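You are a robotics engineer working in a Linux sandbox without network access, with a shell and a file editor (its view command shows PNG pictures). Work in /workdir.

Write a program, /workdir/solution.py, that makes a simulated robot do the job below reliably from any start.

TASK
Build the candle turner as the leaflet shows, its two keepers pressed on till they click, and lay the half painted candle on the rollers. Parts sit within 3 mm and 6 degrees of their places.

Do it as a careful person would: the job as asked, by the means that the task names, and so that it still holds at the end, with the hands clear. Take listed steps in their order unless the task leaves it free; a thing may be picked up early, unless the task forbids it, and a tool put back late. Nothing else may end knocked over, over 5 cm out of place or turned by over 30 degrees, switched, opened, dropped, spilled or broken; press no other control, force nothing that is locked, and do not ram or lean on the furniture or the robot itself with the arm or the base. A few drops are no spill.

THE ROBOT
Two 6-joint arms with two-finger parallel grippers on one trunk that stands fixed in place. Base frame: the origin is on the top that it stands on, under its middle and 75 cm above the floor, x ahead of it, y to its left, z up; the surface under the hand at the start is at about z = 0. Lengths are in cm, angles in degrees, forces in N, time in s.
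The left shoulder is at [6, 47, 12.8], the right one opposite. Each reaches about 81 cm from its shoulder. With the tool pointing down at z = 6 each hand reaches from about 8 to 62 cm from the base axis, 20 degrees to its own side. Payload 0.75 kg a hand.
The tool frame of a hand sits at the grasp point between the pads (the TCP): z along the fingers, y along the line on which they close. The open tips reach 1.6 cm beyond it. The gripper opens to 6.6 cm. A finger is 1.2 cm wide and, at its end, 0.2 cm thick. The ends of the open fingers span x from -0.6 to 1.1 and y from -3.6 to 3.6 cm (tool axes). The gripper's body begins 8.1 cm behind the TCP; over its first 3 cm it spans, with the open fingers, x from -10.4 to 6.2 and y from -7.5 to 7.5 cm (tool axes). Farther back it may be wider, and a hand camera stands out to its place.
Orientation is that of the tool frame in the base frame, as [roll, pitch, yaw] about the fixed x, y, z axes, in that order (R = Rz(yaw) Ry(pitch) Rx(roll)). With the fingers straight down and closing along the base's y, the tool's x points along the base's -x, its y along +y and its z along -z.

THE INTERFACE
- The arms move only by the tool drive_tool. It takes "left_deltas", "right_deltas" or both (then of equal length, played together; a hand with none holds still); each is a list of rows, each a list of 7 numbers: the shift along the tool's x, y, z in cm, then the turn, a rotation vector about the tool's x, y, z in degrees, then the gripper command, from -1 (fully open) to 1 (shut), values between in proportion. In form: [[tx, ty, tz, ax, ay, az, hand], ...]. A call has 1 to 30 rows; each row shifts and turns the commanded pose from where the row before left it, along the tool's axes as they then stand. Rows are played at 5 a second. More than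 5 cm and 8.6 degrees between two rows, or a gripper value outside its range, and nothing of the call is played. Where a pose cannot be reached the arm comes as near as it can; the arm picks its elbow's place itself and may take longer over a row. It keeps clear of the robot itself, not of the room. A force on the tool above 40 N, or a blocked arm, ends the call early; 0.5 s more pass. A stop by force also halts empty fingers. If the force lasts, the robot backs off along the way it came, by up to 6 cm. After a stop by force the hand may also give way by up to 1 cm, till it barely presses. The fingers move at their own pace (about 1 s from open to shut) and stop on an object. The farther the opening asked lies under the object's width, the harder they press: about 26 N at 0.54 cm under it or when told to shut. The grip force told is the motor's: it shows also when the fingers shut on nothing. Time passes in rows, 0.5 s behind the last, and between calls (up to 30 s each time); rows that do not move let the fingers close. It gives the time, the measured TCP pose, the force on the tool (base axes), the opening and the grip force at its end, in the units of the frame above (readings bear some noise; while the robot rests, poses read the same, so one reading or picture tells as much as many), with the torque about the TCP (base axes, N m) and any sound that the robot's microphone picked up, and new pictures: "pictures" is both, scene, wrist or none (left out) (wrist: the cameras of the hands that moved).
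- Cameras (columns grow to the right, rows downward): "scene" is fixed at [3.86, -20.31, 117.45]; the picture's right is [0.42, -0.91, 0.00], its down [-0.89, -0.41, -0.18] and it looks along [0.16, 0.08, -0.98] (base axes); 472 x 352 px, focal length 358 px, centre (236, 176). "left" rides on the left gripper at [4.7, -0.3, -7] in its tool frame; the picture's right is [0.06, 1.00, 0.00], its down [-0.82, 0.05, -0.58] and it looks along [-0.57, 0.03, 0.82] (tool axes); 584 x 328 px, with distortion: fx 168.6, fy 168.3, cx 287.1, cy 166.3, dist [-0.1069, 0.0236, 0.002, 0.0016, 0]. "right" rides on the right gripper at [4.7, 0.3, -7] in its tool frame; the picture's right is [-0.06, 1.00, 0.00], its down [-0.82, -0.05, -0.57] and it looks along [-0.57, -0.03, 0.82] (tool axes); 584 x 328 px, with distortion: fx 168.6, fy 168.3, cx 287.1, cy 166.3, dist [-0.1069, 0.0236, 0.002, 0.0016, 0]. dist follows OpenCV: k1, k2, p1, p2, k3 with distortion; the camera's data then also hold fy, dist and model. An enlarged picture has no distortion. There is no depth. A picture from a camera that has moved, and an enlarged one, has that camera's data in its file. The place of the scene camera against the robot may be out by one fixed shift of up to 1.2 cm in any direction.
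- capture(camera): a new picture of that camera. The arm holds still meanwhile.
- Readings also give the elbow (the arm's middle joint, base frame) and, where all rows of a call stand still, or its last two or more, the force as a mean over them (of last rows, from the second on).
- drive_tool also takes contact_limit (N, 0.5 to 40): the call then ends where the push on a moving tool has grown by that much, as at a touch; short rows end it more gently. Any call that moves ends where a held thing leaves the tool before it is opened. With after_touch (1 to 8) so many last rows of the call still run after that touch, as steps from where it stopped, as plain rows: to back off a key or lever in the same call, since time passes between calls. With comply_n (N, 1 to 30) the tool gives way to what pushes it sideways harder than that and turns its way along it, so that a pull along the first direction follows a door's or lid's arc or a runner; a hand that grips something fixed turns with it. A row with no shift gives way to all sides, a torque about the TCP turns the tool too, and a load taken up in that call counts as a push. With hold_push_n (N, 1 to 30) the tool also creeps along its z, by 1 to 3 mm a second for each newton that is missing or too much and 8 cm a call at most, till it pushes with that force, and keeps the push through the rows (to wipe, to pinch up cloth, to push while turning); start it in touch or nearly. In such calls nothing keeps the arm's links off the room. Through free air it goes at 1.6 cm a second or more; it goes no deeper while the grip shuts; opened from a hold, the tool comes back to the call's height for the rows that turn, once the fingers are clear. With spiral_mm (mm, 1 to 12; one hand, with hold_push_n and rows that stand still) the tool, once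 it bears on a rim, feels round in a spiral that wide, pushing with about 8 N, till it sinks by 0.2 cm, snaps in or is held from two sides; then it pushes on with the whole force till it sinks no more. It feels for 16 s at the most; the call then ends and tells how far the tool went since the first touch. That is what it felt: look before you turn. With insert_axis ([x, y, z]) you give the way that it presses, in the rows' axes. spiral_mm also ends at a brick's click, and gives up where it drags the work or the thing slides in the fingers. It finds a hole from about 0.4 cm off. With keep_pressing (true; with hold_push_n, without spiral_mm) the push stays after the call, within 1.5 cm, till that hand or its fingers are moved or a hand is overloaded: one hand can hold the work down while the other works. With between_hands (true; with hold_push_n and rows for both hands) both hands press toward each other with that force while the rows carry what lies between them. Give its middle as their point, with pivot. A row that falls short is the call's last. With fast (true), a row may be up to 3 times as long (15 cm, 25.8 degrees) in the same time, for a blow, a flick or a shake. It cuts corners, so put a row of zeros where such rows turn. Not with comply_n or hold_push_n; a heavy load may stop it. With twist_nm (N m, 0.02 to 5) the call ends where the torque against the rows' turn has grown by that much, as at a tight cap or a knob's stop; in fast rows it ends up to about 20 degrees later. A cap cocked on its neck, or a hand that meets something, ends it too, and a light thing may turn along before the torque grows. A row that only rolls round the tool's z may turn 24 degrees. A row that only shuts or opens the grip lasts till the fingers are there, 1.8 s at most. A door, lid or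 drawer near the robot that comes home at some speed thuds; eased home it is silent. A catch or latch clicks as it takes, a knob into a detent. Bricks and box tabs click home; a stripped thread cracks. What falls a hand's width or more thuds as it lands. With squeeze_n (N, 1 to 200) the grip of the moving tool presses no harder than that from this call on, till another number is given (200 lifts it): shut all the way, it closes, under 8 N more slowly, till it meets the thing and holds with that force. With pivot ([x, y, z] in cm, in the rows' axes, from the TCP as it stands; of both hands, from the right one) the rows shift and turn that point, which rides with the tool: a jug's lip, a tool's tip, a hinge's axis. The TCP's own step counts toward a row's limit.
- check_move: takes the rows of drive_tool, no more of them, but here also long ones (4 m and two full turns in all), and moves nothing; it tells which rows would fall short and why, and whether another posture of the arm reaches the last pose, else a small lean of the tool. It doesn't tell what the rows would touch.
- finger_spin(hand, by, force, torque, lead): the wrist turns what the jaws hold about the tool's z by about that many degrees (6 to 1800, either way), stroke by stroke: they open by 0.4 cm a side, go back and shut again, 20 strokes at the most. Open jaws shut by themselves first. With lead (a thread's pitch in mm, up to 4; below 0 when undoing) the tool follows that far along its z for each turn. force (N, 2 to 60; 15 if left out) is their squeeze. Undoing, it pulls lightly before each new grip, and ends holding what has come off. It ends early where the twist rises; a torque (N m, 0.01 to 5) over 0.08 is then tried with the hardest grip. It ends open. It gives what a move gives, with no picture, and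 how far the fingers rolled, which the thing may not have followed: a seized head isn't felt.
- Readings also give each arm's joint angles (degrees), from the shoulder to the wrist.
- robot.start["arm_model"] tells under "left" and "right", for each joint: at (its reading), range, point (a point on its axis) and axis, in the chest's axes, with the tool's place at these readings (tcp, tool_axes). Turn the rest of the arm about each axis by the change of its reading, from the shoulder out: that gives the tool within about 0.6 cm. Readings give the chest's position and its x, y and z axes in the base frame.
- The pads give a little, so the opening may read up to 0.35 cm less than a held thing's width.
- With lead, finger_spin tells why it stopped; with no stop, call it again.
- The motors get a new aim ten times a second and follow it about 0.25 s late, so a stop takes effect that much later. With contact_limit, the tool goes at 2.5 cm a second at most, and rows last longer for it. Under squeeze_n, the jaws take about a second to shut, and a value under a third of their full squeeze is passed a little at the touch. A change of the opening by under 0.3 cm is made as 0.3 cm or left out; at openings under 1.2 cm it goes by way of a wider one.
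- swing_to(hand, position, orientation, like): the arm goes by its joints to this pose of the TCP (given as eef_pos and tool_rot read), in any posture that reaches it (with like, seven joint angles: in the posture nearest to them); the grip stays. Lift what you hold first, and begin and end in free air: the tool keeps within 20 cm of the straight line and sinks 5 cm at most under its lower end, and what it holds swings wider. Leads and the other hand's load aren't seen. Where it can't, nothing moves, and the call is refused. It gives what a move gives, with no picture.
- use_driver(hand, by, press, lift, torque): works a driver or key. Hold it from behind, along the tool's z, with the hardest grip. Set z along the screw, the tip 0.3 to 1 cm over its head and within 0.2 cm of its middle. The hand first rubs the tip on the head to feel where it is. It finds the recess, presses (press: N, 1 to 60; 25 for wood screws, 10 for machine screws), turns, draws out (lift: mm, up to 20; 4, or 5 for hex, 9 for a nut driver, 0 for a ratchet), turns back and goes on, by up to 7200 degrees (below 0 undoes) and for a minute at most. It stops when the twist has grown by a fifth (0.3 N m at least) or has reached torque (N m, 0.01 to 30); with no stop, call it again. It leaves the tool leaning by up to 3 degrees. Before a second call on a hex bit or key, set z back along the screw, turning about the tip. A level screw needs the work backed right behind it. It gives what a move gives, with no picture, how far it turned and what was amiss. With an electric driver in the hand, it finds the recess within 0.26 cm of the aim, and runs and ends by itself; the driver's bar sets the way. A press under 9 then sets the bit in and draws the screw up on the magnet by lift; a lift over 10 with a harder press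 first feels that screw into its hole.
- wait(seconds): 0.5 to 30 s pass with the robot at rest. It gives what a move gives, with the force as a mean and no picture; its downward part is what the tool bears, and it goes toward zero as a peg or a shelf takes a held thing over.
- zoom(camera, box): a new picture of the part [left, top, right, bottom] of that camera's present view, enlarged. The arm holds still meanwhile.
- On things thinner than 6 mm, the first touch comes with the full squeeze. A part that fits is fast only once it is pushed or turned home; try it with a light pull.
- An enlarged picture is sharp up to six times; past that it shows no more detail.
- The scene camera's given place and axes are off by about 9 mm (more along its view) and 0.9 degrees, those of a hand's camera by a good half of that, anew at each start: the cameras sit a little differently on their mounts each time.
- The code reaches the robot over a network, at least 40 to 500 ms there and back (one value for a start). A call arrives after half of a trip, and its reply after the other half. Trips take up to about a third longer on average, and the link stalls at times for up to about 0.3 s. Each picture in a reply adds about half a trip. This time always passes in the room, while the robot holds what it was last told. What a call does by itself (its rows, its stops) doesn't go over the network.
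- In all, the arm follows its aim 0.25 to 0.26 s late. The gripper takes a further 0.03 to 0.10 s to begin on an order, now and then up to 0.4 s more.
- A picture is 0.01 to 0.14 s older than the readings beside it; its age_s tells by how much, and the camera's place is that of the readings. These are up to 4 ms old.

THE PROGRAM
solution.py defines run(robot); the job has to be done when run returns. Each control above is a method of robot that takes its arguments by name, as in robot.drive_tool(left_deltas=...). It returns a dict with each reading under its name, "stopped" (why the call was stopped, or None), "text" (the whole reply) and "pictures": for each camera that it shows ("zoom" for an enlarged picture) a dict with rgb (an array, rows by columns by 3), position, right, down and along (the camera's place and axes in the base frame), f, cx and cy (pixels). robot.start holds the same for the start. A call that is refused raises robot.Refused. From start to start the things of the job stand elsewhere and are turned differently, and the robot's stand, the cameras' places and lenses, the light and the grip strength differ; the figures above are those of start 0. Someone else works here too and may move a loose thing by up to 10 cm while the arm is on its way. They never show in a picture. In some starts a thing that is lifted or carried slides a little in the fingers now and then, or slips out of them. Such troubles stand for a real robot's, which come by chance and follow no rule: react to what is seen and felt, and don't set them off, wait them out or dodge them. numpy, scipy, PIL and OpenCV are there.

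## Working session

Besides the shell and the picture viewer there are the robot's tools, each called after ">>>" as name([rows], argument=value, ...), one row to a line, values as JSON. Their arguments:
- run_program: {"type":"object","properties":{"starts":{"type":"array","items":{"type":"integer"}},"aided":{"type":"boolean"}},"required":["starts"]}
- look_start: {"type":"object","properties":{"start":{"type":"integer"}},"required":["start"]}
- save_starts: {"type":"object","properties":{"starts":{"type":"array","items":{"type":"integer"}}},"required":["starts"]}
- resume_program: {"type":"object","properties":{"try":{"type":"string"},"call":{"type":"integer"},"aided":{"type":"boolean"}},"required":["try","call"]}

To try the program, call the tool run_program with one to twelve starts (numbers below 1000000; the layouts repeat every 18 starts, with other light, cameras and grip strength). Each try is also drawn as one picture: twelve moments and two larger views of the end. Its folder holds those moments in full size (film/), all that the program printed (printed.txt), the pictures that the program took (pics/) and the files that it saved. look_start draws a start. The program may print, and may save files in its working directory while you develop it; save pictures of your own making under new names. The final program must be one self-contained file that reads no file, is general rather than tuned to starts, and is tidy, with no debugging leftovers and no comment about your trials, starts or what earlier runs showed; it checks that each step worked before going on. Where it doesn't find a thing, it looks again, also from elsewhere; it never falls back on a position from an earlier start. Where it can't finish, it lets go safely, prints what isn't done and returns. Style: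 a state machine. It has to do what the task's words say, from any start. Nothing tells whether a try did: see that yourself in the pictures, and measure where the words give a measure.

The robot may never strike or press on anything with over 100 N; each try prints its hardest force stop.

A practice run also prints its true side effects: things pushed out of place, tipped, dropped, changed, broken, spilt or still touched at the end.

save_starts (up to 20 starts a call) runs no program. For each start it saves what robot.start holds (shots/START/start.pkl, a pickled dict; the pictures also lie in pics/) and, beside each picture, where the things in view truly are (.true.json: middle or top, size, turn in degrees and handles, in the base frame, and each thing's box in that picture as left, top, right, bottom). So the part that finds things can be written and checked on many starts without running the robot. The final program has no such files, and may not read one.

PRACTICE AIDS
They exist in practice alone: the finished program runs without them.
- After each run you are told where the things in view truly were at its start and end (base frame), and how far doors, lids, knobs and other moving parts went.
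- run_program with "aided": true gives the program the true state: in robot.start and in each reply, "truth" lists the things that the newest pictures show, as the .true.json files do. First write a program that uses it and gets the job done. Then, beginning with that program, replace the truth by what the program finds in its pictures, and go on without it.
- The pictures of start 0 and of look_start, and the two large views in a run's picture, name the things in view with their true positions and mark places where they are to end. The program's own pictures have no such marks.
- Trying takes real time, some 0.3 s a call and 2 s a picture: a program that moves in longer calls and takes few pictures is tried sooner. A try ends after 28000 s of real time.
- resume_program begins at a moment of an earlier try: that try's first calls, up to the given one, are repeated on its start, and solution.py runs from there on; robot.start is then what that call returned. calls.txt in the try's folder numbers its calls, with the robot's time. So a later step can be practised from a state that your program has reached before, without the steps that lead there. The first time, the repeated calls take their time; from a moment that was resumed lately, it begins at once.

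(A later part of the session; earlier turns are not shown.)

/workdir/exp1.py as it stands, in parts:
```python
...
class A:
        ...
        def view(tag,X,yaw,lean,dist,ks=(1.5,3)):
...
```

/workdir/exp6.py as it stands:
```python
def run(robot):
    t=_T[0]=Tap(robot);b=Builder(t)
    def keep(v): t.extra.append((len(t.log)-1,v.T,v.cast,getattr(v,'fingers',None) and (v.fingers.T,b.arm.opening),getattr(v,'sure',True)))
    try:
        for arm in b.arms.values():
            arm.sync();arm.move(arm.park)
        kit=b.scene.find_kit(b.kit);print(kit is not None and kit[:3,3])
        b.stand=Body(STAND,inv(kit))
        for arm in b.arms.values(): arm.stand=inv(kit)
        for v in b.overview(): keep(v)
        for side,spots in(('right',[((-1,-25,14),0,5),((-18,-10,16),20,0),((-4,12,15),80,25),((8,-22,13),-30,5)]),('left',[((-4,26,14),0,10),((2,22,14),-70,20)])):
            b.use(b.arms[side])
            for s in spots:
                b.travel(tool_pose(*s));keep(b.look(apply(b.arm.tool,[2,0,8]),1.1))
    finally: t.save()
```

>>> run_program(starts=[0,1,2,3,4,5,6,7,8])

```text
start 0: the program ran to its end; ended at 59 s after 41 calls; force stops 0; side effects: none; picture: runs/012_start0/film.png
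truly, at the start (base frame, cm): end post middle [38.0, 1.0, 4.4], turned -90.0 degrees; end post middle [38.0, -34.0, 4.4], turned -90.0 degrees; plain roller middle [29.0, 7.5, 3.0], turned -180.0 degrees; drive roller middle [23.0, 7.1, 3.0], turned 2.0 degrees; hand rest middle [12.1, -28.9, 1.5], turned -79.0 degrees; half painted candle middle [29.0, -41.1, 2.8], turned 0.0 degrees; lacquer pot middle [11.4, -6.9, 1.8], turned -60.0 degrees; axle keeper middle [32.5, 8.0, 1.7], turned -8.0 degrees; axle keeper middle [46.0, -47.0, 1.7], turned -15.0 degrees; tea towel middle [37.2, 45.0, 0.3], its own corners [[48.6, 61.7, 0.1], [48.1, 61.5, 0.3], [48.2, 60.9, 0.4], [48.2, 60.4, 0.6]], 26% lying open; turner base middle [33.0, -16.5, 2.6], turned -90.0 degrees
truly, at the end (base frame, cm): end post middle [38.0, 1.0, 4.4], turned -90.0 degrees; end post middle [38.0, -34.0, 4.4], turned -90.0 degrees; plain roller middle [29.0, 7.5, 3.0], turned -180.0 degrees; drive roller middle [23.0, 7.1, 3.0], turned 2.0 degrees; hand rest middle [12.1, -28.9, 1.5], turned -79.0 degrees; half painted candle middle [29.0, -41.1, 2.8], turned 0.0 degrees; lacquer pot middle [11.4, -6.9, 1.8], turned -60.0 degrees; axle keeper middle [32.5, 8.0, 1.7], turned -8.0 degrees; axle keeper middle [46.0, -47.0, 1.7], turned -15.0 degrees; turner base middle [33.0, -16.5, 2.6], turned -90.0 degrees; turner kit board middle [33.5, -16.5, 1.5], turned -90.0 degrees; turner leaflet middle [62.0, -16.5, 13.3], turned -90.0 degrees; tea towel middle [37.2, 45.0, 0.3], its own corners [[48.6, 61.7, 0.1], [48.1, 61.5, 0.3], [48.2, 60.9, 0.4], [48.2, 60.4, 0.6]], 26% lying open
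[ 32.65 -16.88   0.  ]

start 1: the program ran to its end; ended at 74 s after 41 calls; force stops 0; side effects: none; picture: runs/012_start1/film.png
truly, at the start (base frame, cm): end post middle [43.0, 6.0, 4.4], turned -90.0 degrees; end post middle [43.0, -29.0, 4.4], turned -90.0 degrees; plain roller middle [34.0, 12.5, 3.0], turned -180.0 degrees; drive roller middle [28.0, 12.1, 3.0], turned 2.0 degrees; hand rest middle [23.7, -17.4, 2.4], turned 14.0 degrees; half painted candle middle [34.0, -36.1, 2.8], turned 0.0 degrees; lacquer pot middle [17.6, -26.5, 1.5], turned -89.0 degrees; axle keeper middle [45.5, 16.5, 1.7], turned 151.0 degrees; axle keeper middle [48.8, -40.7, 1.7], turned 102.0 degrees; turner base middle [38.0, -11.5, 2.6], turned -90.0 degrees; turner kit board middle [38.5, -11.5, 1.5], turned -90.0 degrees; turner leaflet middle [67.0, -11.5, 13.3], turned -90.0 degrees
truly, at the end (base frame, cm): end post middle [43.0, 6.0, 4.4], turned -90.0 degrees; end post middle [43.0, -29.0, 4.4], turned -90.0 degrees; plain roller middle [34.0, 12.5, 3.0], turned -180.0 degrees; drive roller middle [28.0, 12.1, 3.0], turned 2.0 degrees; hand rest middle [23.7, -17.4, 2.4], turned 14.0 degrees; half painted candle middle [34.0, -36.1, 2.8], turned 0.0 degrees; lacquer pot middle [17.6, -26.5, 1.5], turned -89.0 degrees; axle keeper middle [45.5, 16.5, 1.7], turned 151.0 degrees; axle keeper middle [48.8, -40.7, 1.7], turned 102.0 degrees; turner base middle [38.0, -11.5, 2.6], turned -90.0 degrees; turner kit board middle [38.5, -11.5, 1.5], turned -90.0 degrees; turner leaflet middle [67.0, -11.5, 13.3], turned -90.0 degrees; tea towel middle [42.1, 50.0, 0.3], its own corners [[53.6, 66.7, 0.1], [53.1, 66.5, 0.3], [53.2, 65.9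, 0.4], [53.2, 65.4, 0.6]], 26% lying open
[ 38.42 -12.19   0.  ]

start 2: the program ran to its end; ended at 54 s after 41 calls; force stops 0; side effects: none; picture: runs/012_start2/film.png
truly, at the start (base frame, cm): end post middle [43.0, 6.0, 4.4], turned -90.0 degrees; end post middle [43.0, -29.0, 4.4], turned -90.0 degrees; plain roller middle [34.0, 12.5, 3.0], turned -180.0 degrees; drive roller middle [28.0, 12.1, 3.0], turned 2.0 degrees; hand rest middle [11.3, -2.5, 1.5], turned 123.0 degrees; half painted candle middle [34.0, -36.1, 2.8], turned 0.0 degrees; lacquer pot middle [26.0, -2.9, 2.7], turned -64.0 degrees; axle keeper middle [45.9, 19.6, 1.7], turned 121.0 degrees; axle keeper middle [41.4, -41.4, 1.7], turned 93.0 degrees; turner base middle [38.0, -11.5, 2.6], turned -90.0 degrees; turner kit board middle [38.5, -11.5, 1.5], turned -90.0 degrees; turner leaflet middle [67.0, -11.5, 13.3], turned -90.0 degrees
truly, at the end (base frame, cm): end post middle [43.0, 6.0, 4.4], turned -90.0 degrees; end post middle [43.0, -29.0, 4.4], turned -90.0 degrees; plain roller middle [34.0, 12.5, 3.0], turned -180.0 degrees; drive roller middle [28.0, 12.1, 3.0], turned 2.0 degrees; hand rest middle [11.3, -2.5, 1.5], turned 123.0 degrees; half painted candle middle [34.0, -36.1, 2.8], turned 0.0 degrees; lacquer pot middle [26.0, -2.9, 2.7], turned -64.0 degrees; axle keeper middle [45.9, 19.6, 1.7], turned 121.0 degrees; axle keeper middle [41.4, -41.4, 1.7], turned 93.0 degrees; turner base middle [38.0, -11.5, 2.6], turned -90.0 degrees; turner kit board middle [38.5, -11.5, 1.5], turned -90.0 degrees; turner leaflet middle [67.0, -11.5, 13.3], turned -90.0 degrees; tea towel middle [42.1, 50.0, 0.3], its own corners [[53.6, 66.7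, 0.1], [53.1, 66.5, 0.3], [53.2, 65.9, 0.4], [53.2, 65.4, 0.6]], 26% lying open
[ 39.   -11.51   0.  ]

start 3: the program ran to its end; ended at 61 s after 41 calls; force stops 0; side effects: none; picture: runs/012_start3/film.png
truly, at the start (base frame, cm): end post middle [43.0, 6.0, 4.4], turned -90.0 degrees; end post middle [43.0, -29.0, 4.4], turned -90.0 degrees; plain roller middle [34.0, 12.5, 3.0], turned -180.0 degrees; drive roller middle [27.9, 12.1, 3.0], turned 0.0 degrees; hand rest middle [19.6, -12.2, 2.2], turned 49.0 degrees; half painted candle middle [34.0, -36.1, 2.8], turned 0.0 degrees; lacquer pot middle [15.8, -29.0, 1.8], turned 124.0 degrees; axle keeper middle [39.5, 14.9, 1.7], turned 95.0 degrees; axle keeper middle [48.3, -40.9, 1.7], turned 49.0 degrees; turner base middle [38.0, -11.5, 2.6], turned -90.0 degrees; turner kit board middle [38.5, -11.5, 1.5], turned -90.0 degrees; turner leaflet middle [67.0, -11.5, 13.3], turned -90.0 degrees
truly, at the end (base frame, cm): end post middle [43.0, 6.0, 4.4], turned -90.0 degrees; end post middle [43.0, -29.0, 4.4], turned -90.0 degrees; plain roller middle [34.0, 12.5, 3.0], turned -180.0 degrees; drive roller middle [27.9, 12.1, 3.0], turned 0.0 degrees; hand rest middle [19.6, -12.2, 2.2], turned 49.0 degrees; half painted candle middle [34.0, -36.1, 2.8], turned 0.0 degrees; lacquer pot middle [15.8, -29.0, 1.8], turned 124.0 degrees; axle keeper middle [39.5, 14.9, 1.7], turned 95.0 degrees; axle keeper middle [48.3, -40.9, 1.7], turned 49.0 degrees; turner base middle [38.0, -11.5, 2.6], turned -90.0 degrees; turner kit board middle [38.5, -11.5, 1.5], turned -90.0 degrees; turner leaflet middle [67.0, -11.5, 13.3], turned -90.0 degrees; tea towel middle [42.1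, 50.0, 0.3], its own corners [[53.6, 66.7, 0.1], [53.1, 66.5, 0.3], [53.2, 65.9, 0.4], [53.2, 65.4, 0.6]], 26% lying open
[ 37.02 -11.2   -0.  ]

start 4: the program ran to its end; ended at 54 s after 41 calls; force stops 0; side effects: none; picture: runs/012_start4/film.png
truly, at the start (base frame, cm): end post middle [43.0, 1.0, 4.4], turned -90.0 degrees; end post middle [43.0, -34.0, 4.4], turned -90.0 degrees; plain roller middle [34.0, 7.5, 3.0], turned -180.0 degrees; drive roller middle [28.0, 7.1, 3.0], turned 2.0 degrees; hand rest middle [24.0, -19.7, 2.4], turned -135.0 degrees; half painted candle middle [34.0, -41.1, 2.8], turned 0.0 degrees; lacquer pot middle [23.3, -4.3, 2.7], turned -70.0 degrees; axle keeper middle [41.2, 10.7, 1.7], turned 139.0 degrees; axle keeper middle [52.5, -40.6, 1.7], turned 160.0 degrees; turner base middle [38.0, -16.5, 2.6], turned -90.0 degrees; turner kit board middle [38.5, -16.5, 1.5], turned -90.0 degrees; turner leaflet middle [67.0, -16.5, 13.3], turned -90.0 degrees
truly, at the end (base frame, cm): end post middle [43.0, 1.0, 4.4], turned -90.0 degrees; end post middle [43.0, -34.0, 4.4], turned -90.0 degrees; plain roller middle [34.0, 7.5, 3.0], turned -180.0 degrees; drive roller middle [28.0, 7.1, 3.0], turned 2.0 degrees; hand rest middle [24.0, -19.7, 2.4], turned -135.0 degrees; half painted candle middle [34.0, -41.1, 2.8], turned 0.0 degrees; lacquer pot middle [23.3, -4.3, 2.7], turned -70.0 degrees; axle keeper middle [41.2, 10.7, 1.7], turned 139.0 degrees; axle keeper middle [52.5, -40.6, 1.7], turned 160.0 degrees; turner base middle [38.0, -16.5, 2.6], turned -90.0 degrees; turner kit board middle [38.5, -16.5, 1.5], turned -90.0 degrees; turner leaflet middle [67.0, -16.5, 13.3], turned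 -90.0 degrees; tea towel middle [42.2, 45.0, 0.3], its own corners [[53.6, 61.7, 0.1], [53.1, 61.5, 0.3], [53.2, 60.9, 0.4], [53.2, 60.4, 0.6]], 26% lying open
[ 37.65 -15.16   0.  ]

start 5: the program ran to its end; ended at 55 s after 41 calls; force stops 0; side effects: none; picture: runs/012_start5/film.png
truly, at the start (base frame, cm): end post middle [43.0, 6.0, 4.4], turned -90.0 degrees; end post middle [43.0, -29.0, 4.4], turned -90.0 degrees; plain roller middle [34.1, 12.5, 3.0], turned 180.0 degrees; drive roller middle [28.0, 12.1, 3.0], turned 2.0 degrees; hand rest middle [14.9, -0.1, 1.5], turned 99.0 degrees; half painted candle middle [33.9, -36.1, 2.8], turned 0.0 degrees; lacquer pot middle [17.9, -13.7, 1.8], turned -153.0 degrees; axle keeper middle [50.1, 15.3, 1.7], turned -12.0 degrees; axle keeper middle [39.1, -35.1, 1.7], turned -34.0 degrees; turner base middle [38.0, -11.5, 2.6], turned -90.0 degrees; turner kit board middle [38.5, -11.5, 1.5], turned -90.0 degrees; turner leaflet middle [66.9, -11.3, 13.3], turned -90.0 degrees
truly, at the end (base frame, cm): end post middle [43.0, 6.0, 4.4], turned -90.0 degrees; end post middle [43.0, -29.0, 4.4], turned -90.0 degrees; plain roller middle [34.1, 12.5, 3.0], turned 180.0 degrees; drive roller middle [28.0, 12.1, 3.0], turned 2.0 degrees; hand rest middle [14.9, -0.1, 1.5], turned 99.0 degrees; half painted candle middle [33.9, -36.1, 2.8], turned 0.0 degrees; lacquer pot middle [17.9, -13.7, 1.8], turned -153.0 degrees; axle keeper middle [50.1, 15.3, 1.7], turned -12.0 degrees; axle keeper middle [39.1, -35.1, 1.7], turned -34.0 degrees; turner base middle [38.0, -11.5, 2.6], turned -90.0 degrees; turner kit board middle [38.5, -11.5, 1.5], turned -90.0 degrees; turner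 leaflet middle [66.9, -11.3, 13.3], turned -90.0 degrees; tea towel middle [42.2, 50.0, 0.3], its own corners [[53.6, 66.7, 0.1], [53.1, 66.5, 0.3], [53.2, 65.8, 0.4], [53.2, 65.4, 0.6]], 26% lying open
[36.33 -9.61  0.  ]

start 6: the program ran to its end; ended at 57 s after 41 calls; force stops 0; side effects: none; picture: runs/012_start6/film.png
truly, at the start (base frame, cm): end post middle [38.0, 1.0, 4.4], turned -90.0 degrees; end post middle [38.0, -34.0, 4.4], turned -90.0 degrees; plain roller middle [29.0, 7.5, 3.0], turned -180.0 degrees; drive roller middle [22.9, 7.1, 3.0], turned 0.0 degrees; hand rest middle [11.4, -12.8, 2.0], turned -137.0 degrees; half painted candle middle [29.0, -41.1, 2.8], turned 0.0 degrees; lacquer pot middle [13.0, -34.7, 1.5], turned 104.0 degrees; axle keeper middle [32.7, 14.1, 1.7], turned -178.0 degrees; axle keeper middle [40.2, -44.1, 1.7], turned 125.0 degrees; tea towel middle [37.2, 45.0, 0.3], its own corners [[48.6, 61.7, 0.1], [48.1, 61.5, 0.3], [48.2, 60.9, 0.4], [48.2, 60.4, 0.6]], 26% lying open; turner base middle [33.0, -16.5, 2.6], turned -90.0 degrees; turner kit board middle [33.5, -16.5, 1.5], turned -90.0 degrees
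truly, at the end (base frame, cm): end post middle [38.0, 1.0, 4.4], turned -90.0 degrees; end post middle [38.0, -34.0, 4.4], turned -90.0 degrees; plain roller middle [29.0, 7.5, 3.0], turned -180.0 degrees; drive roller middle [22.9, 7.1, 3.0], turned 0.0 degrees; hand rest middle [11.4, -12.8, 2.0], turned -137.0 degrees; half painted candle middle [29.0, -41.1, 2.8], turned 0.0 degrees; lacquer pot middle [13.0, -34.7, 1.5], turned 104.0 degrees; axle keeper middle [32.7, 14.1, 1.7], turned -178.0 degrees; axle keeper middle [40.2, -44.1, 1.7], turned 125.0 degrees; turner base middle [33.0, -16.5, 2.6], turned -90.0 degrees; turner kit board middle [33.5, -16.5, 1.5], turned -90.0 degrees; turner leaflet middle [62.0, -16.5, 13.3], turned -90.0 degrees; tea towel middle [37.2, 45.0, 0.3], its own corners [[48.6, 61.7, 0.1], [48.1, 61.5, 0.3], [48.2, 60.9, 0.4], [48.2, 60.4, 0.6]], 26% lying open
[ 32.84 -16.96   0.  ]

start 7: the program ran to its end; ended at 56 s after 41 calls; force stops 0; side effects: none; picture: runs/012_start7/film.png
truly, at the start (base frame, cm): end post middle [43.0, 6.0, 4.4], turned -90.0 degrees; end post middle [43.0, -29.0, 4.4], turned -90.0 degrees; plain roller middle [34.1, 12.5, 3.0], turned 180.0 degrees; drive roller middle [28.0, 12.1, 3.0], turned 2.0 degrees; hand rest middle [13.9, -12.9, 1.5], turned 107.0 degrees; half painted candle middle [33.9, -36.1, 2.8], turned 0.0 degrees; lacquer pot middle [22.4, -31.1, 2.7], turned -66.0 degrees; axle keeper middle [49.3, 20.3, 1.7], turned -123.0 degrees; axle keeper middle [51.2, -34.8, 1.7], turned -63.0 degrees; turner base middle [38.0, -11.5, 2.6], turned -90.0 degrees; turner kit board middle [38.5, -11.5, 1.5], turned -90.0 degrees; turner leaflet middle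 [67.0, -11.5, 13.3], turned -90.0 degrees
truly, at the end (base frame, cm): end post middle [43.0, 6.0, 4.4], turned -90.0 degrees; end post middle [43.0, -29.0, 4.4], turned -90.0 degrees; plain roller middle [34.1, 12.5, 3.0], turned 180.0 degrees; drive roller middle [28.0, 12.1, 3.0], turned 2.0 degrees; hand rest middle [13.9, -12.9, 1.5], turned 107.0 degrees; half painted candle middle [33.9, -36.1, 2.8], turned 0.0 degrees; lacquer pot middle [22.4, -31.1, 2.7], turned -66.0 degrees; axle keeper middle [49.3, 20.3, 1.7], turned -123.0 degrees; axle keeper middle [51.2, -34.8, 1.7], turned -63.0 degrees; turner base middle [38.0, -11.5, 2.6], turned -90.0 degrees; turner kit board middle [38.5, -11.5, 1.5], turned -90.0 degrees; turner leaflet middle [67.0, -11.5, 13.3], turned -90.0 degrees; tea towel middle [42.2, 50.0, 0.3], its own corners [[53.6, 66.7, 0.1], [53.1, 66.5, 0.3], [53.2, 65.8, 0.4], [53.2, 65.4, 0.6]], 26% lying open
[ 38.21 -11.35  -0.  ]

start 8: the program ran to its end; ended at 54 s after 41 calls; force stops 0; side effects: none; picture: runs/012_start8/film.png
truly, at the start (base frame, cm): end post middle [43.0, 6.0, 4.4], turned -90.0 degrees; end post middle [43.0, -29.0, 4.4], turned -90.0 degrees; plain roller middle [34.0, 12.5, 3.0], turned -180.0 degrees; drive roller middle [28.0, 12.1, 3.0], turned 2.0 degrees; hand rest middle [17.1, 0.0, 2.0], turned -147.0 degrees; half painted candle middle [34.0, -36.1, 2.8], turned 0.0 degrees; lacquer pot middle [17.1, -22.8, 1.8], turned 11.0 degrees; axle keeper middle [52.3, 11.2, 1.7], turned 90.0 degrees; axle keeper middle [42.5, -39.2, 1.7], turned 14.0 degrees; turner base middle [38.0, -11.5, 2.6], turned -90.0 degrees; turner kit board middle [38.5, -11.5, 1.5],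 turned -90.0 degrees; turner leaflet middle [67.1, -11.0, 13.3], turned -90.0 degrees
truly, at the end (base frame, cm): end post middle [43.0, 6.0, 4.4], turned -90.0 degrees; end post middle [43.0, -29.0, 4.4], turned -90.0 degrees; plain roller middle [34.0, 12.5, 3.0], turned -180.0 degrees; drive roller middle [28.0, 12.1, 3.0], turned 2.0 degrees; hand rest middle [17.1, 0.0, 2.0], turned -147.0 degrees; half painted candle middle [34.0, -36.1, 2.8], turned 0.0 degrees; lacquer pot middle [17.1, -22.8, 1.8], turned 11.0 degrees; axle keeper middle [52.3, 11.2, 1.7], turned 90.0 degrees; axle keeper middle [42.5, -39.2, 1.7], turned 14.0 degrees; turner base middle [38.0, -11.5, 2.6], turned -90.0 degrees; turner kit board middle [38.5, -11.5, 1.5], turned -90.0 degrees; turner leaflet middle [67.1, -11.0, 13.3], turned -90.0 degrees; tea towel middle [42.1, 50.0, 0.3], its own corners [[53.6, 66.7, 0.1], [53.1, 66.5, 0.3], [53.2, 65.9, 0.4], [53.2, 65.4, 0.6]], 26% lying open
[ 37.69 -12.07   0.  ]
```

>>> run_program(starts=[9,10,11,12,13,14,15,16,17])

```text
start 9: the program ran to its end; ended at 68 s after 43 calls; force stops 0; side effects: none; picture: runs/013_start9/film.png
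truly, at the start (base frame, cm): end post middle [43.0, 6.0, 4.4], turned -90.0 degrees; end post middle [43.0, -29.0, 4.4], turned -90.0 degrees; plain roller middle [34.0, 12.5, 3.0], turned -180.0 degrees; drive roller middle [28.0, 12.1, 3.0], turned 2.0 degrees; hand rest middle [15.0, -14.3, 1.5], turned -106.0 degrees; half painted candle middle [34.0, -36.1, 2.8], turned 0.0 degrees; lacquer pot middle [22.1, -26.9, 2.7], turned 142.0 degrees; axle keeper middle [40.0, 15.8, 1.7], turned 50.0 degrees; axle keeper middle [41.8, -34.2, 1.7], turned 47.0 degrees; turner base middle [38.0, -11.5, 2.6], turned -90.0 degrees; turner kit board middle [38.5, -11.5, 1.5], turned -90.0 degrees; turner leaflet middle [67.0, -11.5, 13.3], turned -90.0 degrees
truly, at the end (base frame, cm): end post middle [43.0, 6.0, 4.4], turned -90.0 degrees; end post middle [43.0, -29.0, 4.4], turned -90.0 degrees; plain roller middle [34.0, 12.5, 3.0], turned -180.0 degrees; drive roller middle [28.0, 12.1, 3.0], turned 2.0 degrees; hand rest middle [15.0, -14.3, 1.5], turned -106.0 degrees; half painted candle middle [34.0, -36.1, 2.8], turned 0.0 degrees; lacquer pot middle [22.1, -26.9, 2.7], turned 142.0 degrees; axle keeper middle [40.0, 15.8, 1.7], turned 50.0 degrees; axle keeper middle [41.8, -34.2, 1.7], turned 47.0 degrees; turner base middle [38.0, -11.5, 2.6], turned -90.0 degrees; turner kit board middle [38.5, -11.5, 1.5], turned -90.0 degrees; turner leaflet middle [67.0, -11.5, 13.3], turned -90.0 degrees; tea towel middle [42.1, 50.0, 0.3], its own corners [[53.6, 66.7, 0.1], [53.1, 66.5, 0.3], [53.2, 65.9, 0.4], [53.2, 65.4, 0.6]], 26% lying open
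[ 40.97 -11.23   0.  ]

start 10: the program ran to its end; ended at 59 s after 41 calls; force stops 0; side effects: none; picture: runs/013_start10/film.png
truly, at the start (base frame, cm): end post middle [43.0, 6.0, 4.4], turned -90.0 degrees; end post middle [43.0, -29.0, 4.4], turned -90.0 degrees; plain roller middle [34.1, 12.5, 3.0], turned 180.0 degrees; drive roller middle [28.0, 12.1, 3.0], turned 2.0 degrees; hand rest middle [17.5, 4.2, 2.1], turned -20.0 degrees; half painted candle middle [33.9, -36.1, 2.8], turned 0.0 degrees; lacquer pot middle [23.9, -19.7, 2.7], turned -84.0 degrees; axle keeper middle [40.5, 22.7, 1.7], turned -96.0 degrees; axle keeper middle [40.7, -40.8, 1.7], turned -17.0 degrees; turner base middle [38.0, -11.5, 2.6], turned -90.0 degrees; turner kit board middle [38.5, -11.5, 1.5], turned -90.0 degrees; turner leaflet middle [67.0, -11.5, 13.3], turned -90.0 degrees
truly, at the end (base frame, cm): end post middle [43.0, 6.0, 4.4], turned -90.0 degrees; end post middle [43.0, -29.0, 4.4], turned -90.0 degrees; plain roller middle [34.1, 12.5, 3.0], turned 180.0 degrees; drive roller middle [28.0, 12.1, 3.0], turned 2.0 degrees; hand rest middle [17.5, 4.2, 2.1], turned -20.0 degrees; half painted candle middle [33.9, -36.1, 2.8], turned 0.0 degrees; lacquer pot middle [23.9, -19.7, 2.7], turned -84.0 degrees; axle keeper middle [40.5, 22.7, 1.7], turned -96.0 degrees; axle keeper middle [40.7, -40.8, 1.7], turned -17.0 degrees; turner base middle [38.0, -11.5, 2.6], turned -90.0 degrees; turner kit board middle [38.5, -11.5, 1.5], turned -90.0 degrees; turner leaflet middle [67.0, -11.5, 13.3], turned -90.0 degrees; tea towel middle [42.2, 50.0, 0.3], its own corners [[53.6, 66.7, 0.1], [53.1, 66.5, 0.3], [53.2, 65.8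, 0.4], [53.2, 65.4, 0.6]], 26% lying open
[ 36.46 -11.48   0.  ]

start 11: the program ran to its end; ended at 72 s after 47 calls; force stops 0; side effects: none; picture: runs/013_start11/film.png
truly, at the start (base frame, cm): end post middle [43.0, 6.0, 4.4], turned -90.0 degrees; end post middle [43.0, -29.0, 4.4], turned -90.0 degrees; plain roller middle [34.1, 12.5, 3.0], turned 180.0 degrees; drive roller middle [28.0, 12.1, 3.0], turned 2.0 degrees; hand rest middle [21.7, -8.9, 2.4], turned -100.0 degrees; half painted candle middle [33.9, -36.1, 2.8], turned 0.0 degrees; lacquer pot middle [33.5, -26.2, 2.7], turned 90.0 degrees; axle keeper middle [39.3, 13.0, 1.7], turned 18.0 degrees; axle keeper middle [48.8, -40.2, 1.7], turned 28.0 degrees; turner base middle [38.0, -11.5, 2.6], turned -90.0 degrees; turner kit board middle [38.5, -11.5, 1.5], turned -90.0 degrees; turner leaflet middle [67.0, -11.5, 13.3], turned -90.0 degrees
truly, at the end (base frame, cm): end post middle [43.0, 6.0, 4.4], turned -90.0 degrees; end post middle [43.0, -29.0, 4.4], turned -90.0 degrees; plain roller middle [34.1, 12.5, 3.0], turned 180.0 degrees; drive roller middle [28.0, 12.1, 3.0], turned 2.0 degrees; hand rest middle [21.7, -8.9, 2.4], turned -100.0 degrees; half painted candle middle [33.9, -36.1, 2.8], turned 0.0 degrees; lacquer pot middle [33.5, -26.2, 2.7], turned 90.0 degrees; axle keeper middle [39.3, 13.0, 1.7], turned 18.0 degrees; axle keeper middle [48.8, -40.2, 1.7], turned 28.0 degrees; turner base middle [38.0, -11.5, 2.6], turned -90.0 degrees; turner kit board middle [38.5, -11.5, 1.5], turned -90.0 degrees; turner leaflet middle [67.0, -11.5, 13.3], turned -90.0 degrees; tea towel middle [42.2, 50.0, 0.3], its own corners [[53.6, 66.7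, 0.1], [53.1, 66.5, 0.3], [53.2, 65.8, 0.4], [53.2, 65.4, 0.6]], 26% lying open
[ 37.59 -12.87  -0.  ]

start 12: the program ran to its end; ended at 64 s after 47 calls; force stops 0; side effects: none; picture: runs/013_start12/film.png
truly, at the start (base frame, cm): end post middle [43.0, 6.0, 4.4], turned -90.0 degrees; end post middle [43.0, -29.0, 4.4], turned -90.0 degrees; plain roller middle [34.0, 12.5, 3.0], turned -180.0 degrees; drive roller middle [28.0, 12.1, 3.0], turned 2.0 degrees; hand rest middle [17.2, -10.6, 1.5], turned -84.0 degrees; half painted candle middle [34.0, -36.1, 2.8], turned 0.0 degrees; lacquer pot middle [17.5, -36.7, 1.5], turned -95.0 degrees; axle keeper middle [49.4, 16.2, 1.7], turned -136.0 degrees; axle keeper middle [50.3, -39.9, 1.7], turned 159.0 degrees; turner base middle [38.0, -11.5, 2.6], turned -90.0 degrees; turner kit board middle [38.5, -11.5, 1.5], turned -90.0 degrees; turner leaflet middle [67.0, -11.5, 13.3], turned -90.0 degrees
truly, at the end (base frame, cm): end post middle [43.0, 6.0, 4.4], turned -90.0 degrees; end post middle [43.0, -29.0, 4.4], turned -90.0 degrees; plain roller middle [34.0, 12.5, 3.0], turned -180.0 degrees; drive roller middle [28.0, 12.1, 3.0], turned 2.0 degrees; hand rest middle [17.2, -10.6, 1.5], turned -84.0 degrees; half painted candle middle [34.0, -36.1, 2.8], turned 0.0 degrees; lacquer pot middle [17.5, -36.7, 1.5], turned -95.0 degrees; axle keeper middle [49.4, 16.2, 1.7], turned -136.0 degrees; axle keeper middle [50.3, -39.9, 1.7], turned 159.0 degrees; turner base middle [38.0, -11.5, 2.6], turned -90.0 degrees; turner kit board middle [38.5, -11.5, 1.5], turned -90.0 degrees; turner leaflet middle [67.0, -11.5, 13.3], turned -90.0 degrees; tea towel middle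 [42.1, 50.0, 0.3], its own corners [[53.6, 66.7, 0.1], [53.1, 66.5, 0.3], [53.2, 65.9, 0.4], [53.2, 65.4, 0.6]], 26% lying open
[ 36.98 -12.84   0.  ]

start 13: the program ran to its end; ended at 55 s after 41 calls; force stops 0; side effects: none; picture: runs/013_start13/film.png
truly, at the start (base frame, cm): end post middle [43.0, 1.0, 4.4], turned -90.0 degrees; end post middle [43.0, -34.0, 4.4], turned -90.0 degrees; plain roller middle [34.0, 7.5, 3.0], turned -180.0 degrees; drive roller middle [28.0, 7.1, 3.0], turned 2.0 degrees; hand rest middle [15.7, -0.6, 1.5], turned 50.0 degrees; half painted candle middle [34.0, -41.1, 2.8], turned 0.0 degrees; lacquer pot middle [30.0, -40.6, 2.7], turned 178.0 degrees; axle keeper middle [44.1, 18.0, 1.7], turned -176.0 degrees; axle keeper middle [47.5, -42.7, 1.7], turned -103.0 degrees; tea towel middle [42.2, 45.0, 0.3], its own corners [[53.6, 61.7, 0.1], [53.1, 61.5, 0.3], [53.2, 60.9, 0.4], [53.2, 60.4, 0.6]], 26% lying open; turner base middle [38.0, -16.5, 2.6], turned -90.0 degrees; turner kit board middle [38.5, -16.5, 1.5], turned -90.0 degrees; turner leaflet middle [67.0, -16.5, 13.3], turned -90.0 degrees
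truly, at the end (base frame, cm): end post middle [43.0, 1.0, 4.4], turned -90.0 degrees; end post middle [43.0, -34.0, 4.4], turned -90.0 degrees; plain roller middle [34.0, 7.5, 3.0], turned -180.0 degrees; drive roller middle [28.0, 7.1, 3.0], turned 2.0 degrees; hand rest middle [15.7, -0.6, 1.5], turned 50.0 degrees; half painted candle middle [34.0, -41.1, 2.8], turned 0.0 degrees; lacquer pot middle [30.0, -40.6, 2.7], turned 178.0 degrees; axle keeper middle [44.1, 18.0, 1.7], turned -176.0 degrees; axle keeper middle [47.5, -42.7, 1.7], turned -103.0 degrees; turner base middle [38.0, -16.5, 2.6], turned -90.0 degrees; turner kit board middle [38.5, -16.5, 1.5], turned -90.0 degrees; turner leaflet middle [67.0, -16.5, 13.3], turned -90.0 degrees; tea towel middle [42.2, 45.0, 0.3], its own corners [[53.6, 61.7, 0.1], [53.1, 61.5, 0.3], [53.2, 60.9, 0.4], [53.2, 60.4, 0.6]], 26% lying open
[ 37.37 -16.72   0.  ]

start 14: the program ran to its end; ended at 56 s after 41 calls; force stops 0; side effects: none; picture: runs/013_start14/film.png
truly, at the start (base frame, cm): end post middle [38.0, 6.0, 4.4], turned -90.0 degrees; end post middle [38.0, -29.0, 4.4], turned -90.0 degrees; plain roller middle [29.1, 12.5, 3.0], turned 180.0 degrees; drive roller middle [23.0, 12.1, 3.0], turned 2.0 degrees; hand rest middle [18.3, -17.2, 2.4], turned -8.0 degrees; half painted candle middle [28.9, -36.1, 2.8], turned 0.0 degrees; lacquer pot middle [19.4, -28.2, 2.7], turned -72.0 degrees; axle keeper middle [40.3, 17.2, 1.7], turned -26.0 degrees; axle keeper middle [34.0, -44.6, 1.7], turned 177.0 degrees; turner base middle [33.0, -11.5, 2.6], turned -90.0 degrees; turner kit board middle [33.5, -11.5, 1.5], turned -90.0 degrees; turner leaflet middle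 [62.0, -11.5, 13.3], turned -90.0 degrees; lantern kit board middle [52.5, -11.5, 66.2], turned -90.0 degrees
truly, at the end (base frame, cm): end post middle [38.0, 6.0, 4.4], turned -90.0 degrees; end post middle [38.0, -29.0, 4.4], turned -90.0 degrees; plain roller middle [29.1, 12.5, 3.0], turned 180.0 degrees; drive roller middle [23.0, 12.1, 3.0], turned 2.0 degrees; hand rest middle [18.3, -17.2, 2.4], turned -8.0 degrees; half painted candle middle [28.9, -36.1, 2.8], turned 0.0 degrees; lacquer pot middle [19.4, -28.2, 2.7], turned -72.0 degrees; axle keeper middle [40.3, 17.2, 1.7], turned -26.0 degrees; axle keeper middle [34.0, -44.6, 1.7], turned 177.0 degrees; turner base middle [33.0, -11.5, 2.6], turned -90.0 degrees; turner kit board middle [33.5, -11.5, 1.5], turned -90.0 degrees; turner leaflet middle [62.0, -11.5, 13.3], turned -90.0 degrees; tea towel middle [37.2, 50.0, 0.3], its own corners [[48.6, 66.7, 0.1], [48.1, 66.5, 0.3], [48.2, 65.8, 0.4], [48.2, 65.4, 0.6]], 26% lying open
[ 31.95 -10.36  -0.  ]

start 15: the program ran to its end; ended at 65 s after 41 calls; force stops 0; side effects: none; picture: runs/013_start15/film.png
truly, at the start (base frame, cm): end post middle [43.0, 6.0, 4.4], turned -90.0 degrees; end post middle [43.0, -29.0, 4.4], turned -90.0 degrees; plain roller middle [34.0, 12.5, 3.0], turned -180.0 degrees; drive roller middle [28.0, 12.1, 3.0], turned 180.0 degrees; hand rest middle [19.9, -11.9, 2.2], turned -132.0 degrees; half painted candle middle [34.0, -36.1, 2.8], turned 0.0 degrees; lacquer pot middle [10.7, -19.5, 1.8], turned 88.0 degrees; axle keeper middle [42.4, 18.4, 1.7], turned 41.0 degrees; axle keeper middle [51.0, -35.0, 1.7], turned 130.0 degrees; turner base middle [38.0, -11.5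, 2.6], turned -90.0 degrees; turner kit board middle [38.5, -11.5, 1.5], turned -90.0 degrees; turner leaflet middle [67.0, -11.5, 13.3], turned -90.0 degrees
truly, at the end (base frame, cm): end post middle [43.0, 6.0, 4.4], turned -90.0 degrees; end post middle [43.0, -29.0, 4.4], turned -90.0 degrees; plain roller middle [34.0, 12.5, 3.0], turned -180.0 degrees; drive roller middle [28.0, 12.1, 3.0], turned 180.0 degrees; hand rest middle [19.9, -11.9, 2.2], turned -132.0 degrees; half painted candle middle [34.0, -36.1, 2.8], turned 0.0 degrees; lacquer pot middle [10.7, -19.5, 1.8], turned 88.0 degrees; axle keeper middle [42.4, 18.4, 1.7], turned 41.0 degrees; axle keeper middle [51.0, -35.0, 1.7], turned 130.0 degrees; turner base middle [38.0, -11.5, 2.6], turned -90.0 degrees; turner kit board middle [38.5, -11.5, 1.5], turned -90.0 degrees; turner leaflet middle [67.0, -11.5, 13.3], turned -90.0 degrees; tea towel middle [42.1, 50.0, 0.3], its own corners [[53.6, 66.7, 0.1], [53.1, 66.5, 0.3], [53.2, 65.9, 0.4], [53.2, 65.4, 0.6]], 26% lying open
[ 39.67 -12.82   0.  ]

start 16: the program ran to its end; ended at 56 s after 41 calls; force stops 0; side effects: none; picture: runs/013_start16/film.png
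truly, at the start (base frame, cm): end post middle [43.0, 6.0, 4.4], turned -90.0 degrees; end post middle [43.0, -29.0, 4.4], turned -90.0 degrees; plain roller middle [34.1, 12.5, 3.0], turned 180.0 degrees; drive roller middle [28.0, 12.1, 3.0], turned 2.0 degrees; hand rest middle [21.8, -10.1, 2.4], turned 177.0 degrees; half painted candle middle [33.9, -36.1, 2.8], turned 0.0 degrees; lacquer pot middle [24.1, -41.2, 2.7], turned 141.0 degrees; axle keeper middle [40.2, 17.8, 1.7], turned 150.0 degrees; axle keeper middle [41.6, -45.5, 1.7], turned 1.0 degrees; turner base middle [38.0, -11.5, 2.6], turned -90.0 degrees; turner kit board middle [38.5, -11.5, 1.5], turned -90.0 degrees; turner leaflet middle [67.0, -11.5, 13.3], turned -90.0 degrees; lantern kit board middle [57.5, -11.5, 66.2], turned -90.0 degrees
truly, at the end (base frame, cm): end post middle [43.0, 6.0, 4.4], turned -90.0 degrees; end post middle [43.0, -29.0, 4.4], turned -90.0 degrees; plain roller middle [34.1, 12.5, 3.0], turned 180.0 degrees; drive roller middle [28.0, 12.1, 3.0], turned 2.0 degrees; hand rest middle [21.8, -10.1, 2.4], turned 177.0 degrees; half painted candle middle [33.9, -36.1, 2.8], turned 0.0 degrees; lacquer pot middle [24.1, -41.2, 2.7], turned 141.0 degrees; axle keeper middle [40.2, 17.8, 1.7], turned 150.0 degrees; axle keeper middle [41.6, -45.5, 1.7], turned 1.0 degrees; turner base middle [38.0, -11.5, 2.6], turned -90.0 degrees; turner kit board middle [38.5, -11.5, 1.5], turned -90.0 degrees; turner leaflet middle [67.0, -11.5, 13.3], turned -90.0 degrees; tea towel middle [42.2, 50.0, 0.3], its own corners [[53.6, 66.7, 0.1], [53.1, 66.5, 0.3], [53.2, 65.8, 0.4], [53.2, 65.4, 0.6]], 26% lying open
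[ 38.3 -10.3   0. ]

start 17: the program ran to its end; ended at 55 s after 41 calls; force stops 0; side effects: none; picture: runs/013_start17/film.png
truly, at the start (base frame, cm): end post middle [38.0, 1.0, 4.4], turned -90.0 degrees; end post middle [38.0, -34.0, 4.4], turned -90.0 degrees; plain roller middle [29.0, 7.5, 3.0], turned -180.0 degrees; drive roller middle [23.0, 7.1, 3.0], turned 2.0 degrees; hand rest middle [13.2, -9.5, 2.0], turned -59.0 degrees; half painted candle middle [29.0, -41.1, 2.8], turned 0.0 degrees; lacquer pot middle [17.6, -32.1, 2.7], turned 88.0 degrees; axle keeper middle [36.4, 15.2, 1.7], turned 169.0 degrees; axle keeper middle [47.4, -42.6, 1.7], turned 135.0 degrees; turner base middle [33.0, -16.5, 2.6], turned -90.0 degrees; turner kit board middle [33.5, -16.5, 1.5], turned -90.0 degrees; turner leaflet middle [62.0, -16.5, 13.3], turned -90.0 degrees
truly, at the end (base frame, cm): end post middle [38.0, 1.0, 4.4], turned -90.0 degrees; end post middle [38.0, -34.0, 4.4], turned -90.0 degrees; plain roller middle [29.0, 7.5, 3.0], turned -180.0 degrees; drive roller middle [23.0, 7.1, 3.0], turned 2.0 degrees; hand rest middle [13.2, -9.5, 2.0], turned -59.0 degrees; half painted candle middle [29.0, -41.1, 2.8], turned 0.0 degrees; lacquer pot middle [17.6, -32.1, 2.7], turned 88.0 degrees; axle keeper middle [36.4, 15.2, 1.7], turned 169.0 degrees; axle keeper middle [47.4, -42.6, 1.7], turned 135.0 degrees; turner base middle [33.0, -16.5, 2.6], turned -90.0 degrees; turner kit board middle [33.5, -16.5, 1.5], turned -90.0 degrees; turner leaflet middle [62.0, -16.5, 13.3], turned -90.0 degrees; tea towel middle [37.2, 45.0, 0.3], its own corners [[48.6, 61.7, 0.1], [48.1, 61.5, 0.3], [48.2, 60.9, 0.4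], [48.2, 60.4, 0.6]], 26% lying open
[ 33.8  -19.28  -0.  ]
```

```bash
cd /workdir
ls runs
```

```text
002_start0
003_start10
003_start15
004_start0
005_start0
006_start0
007_start1
007_start14
007_start4
008_start0
009_start0
010_start0
011_start0
012_start0
012_start1
012_start2
012_start3
012_start4
012_start5
012_start6
012_start7
012_start8
013_start10
013_start11
013_start12
013_start13
013_start14
013_start15
013_start16
013_start17
013_start9
```

```bash
cd /workdir && ls && wc -l src/*.py dev.py && cat build.sh
```

```text
__pycache__
build.sh
calib1.py
calib2.py
calib3.py
dbg.py
dev.py
dev_old.py
exp0.py
exp1.py
exp2.py
exp3.py
exp4.py
exp5.py
exp6.py
geom.py
kin1.py
kin2.py
mont.py
pics
replay.py
runs
shots
solution.py
src
start0
tmp
   71 src/a_head.py
  192 src/b_solids.py
  173 src/c_models.py
  209 src/d_vision.py
   63 src/e_kin.py
  219 src/f_arm.py
   75 src/g_scene.py
  132 src/h_search.py
  113 src/i_plan.py
  353 src/j_machine.py
   96 dev.py
 1696 total
#!/bin/bash
# usage: build.sh [dev [tail]]   (no argument: the final program)
cd /workdir; if [ -z "$1" ]; then cat src/*.py > solution.py; else shift; cat src/*.py dev.py "$@" > solution.py; fi
python3 -m py_compile solution.py
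```

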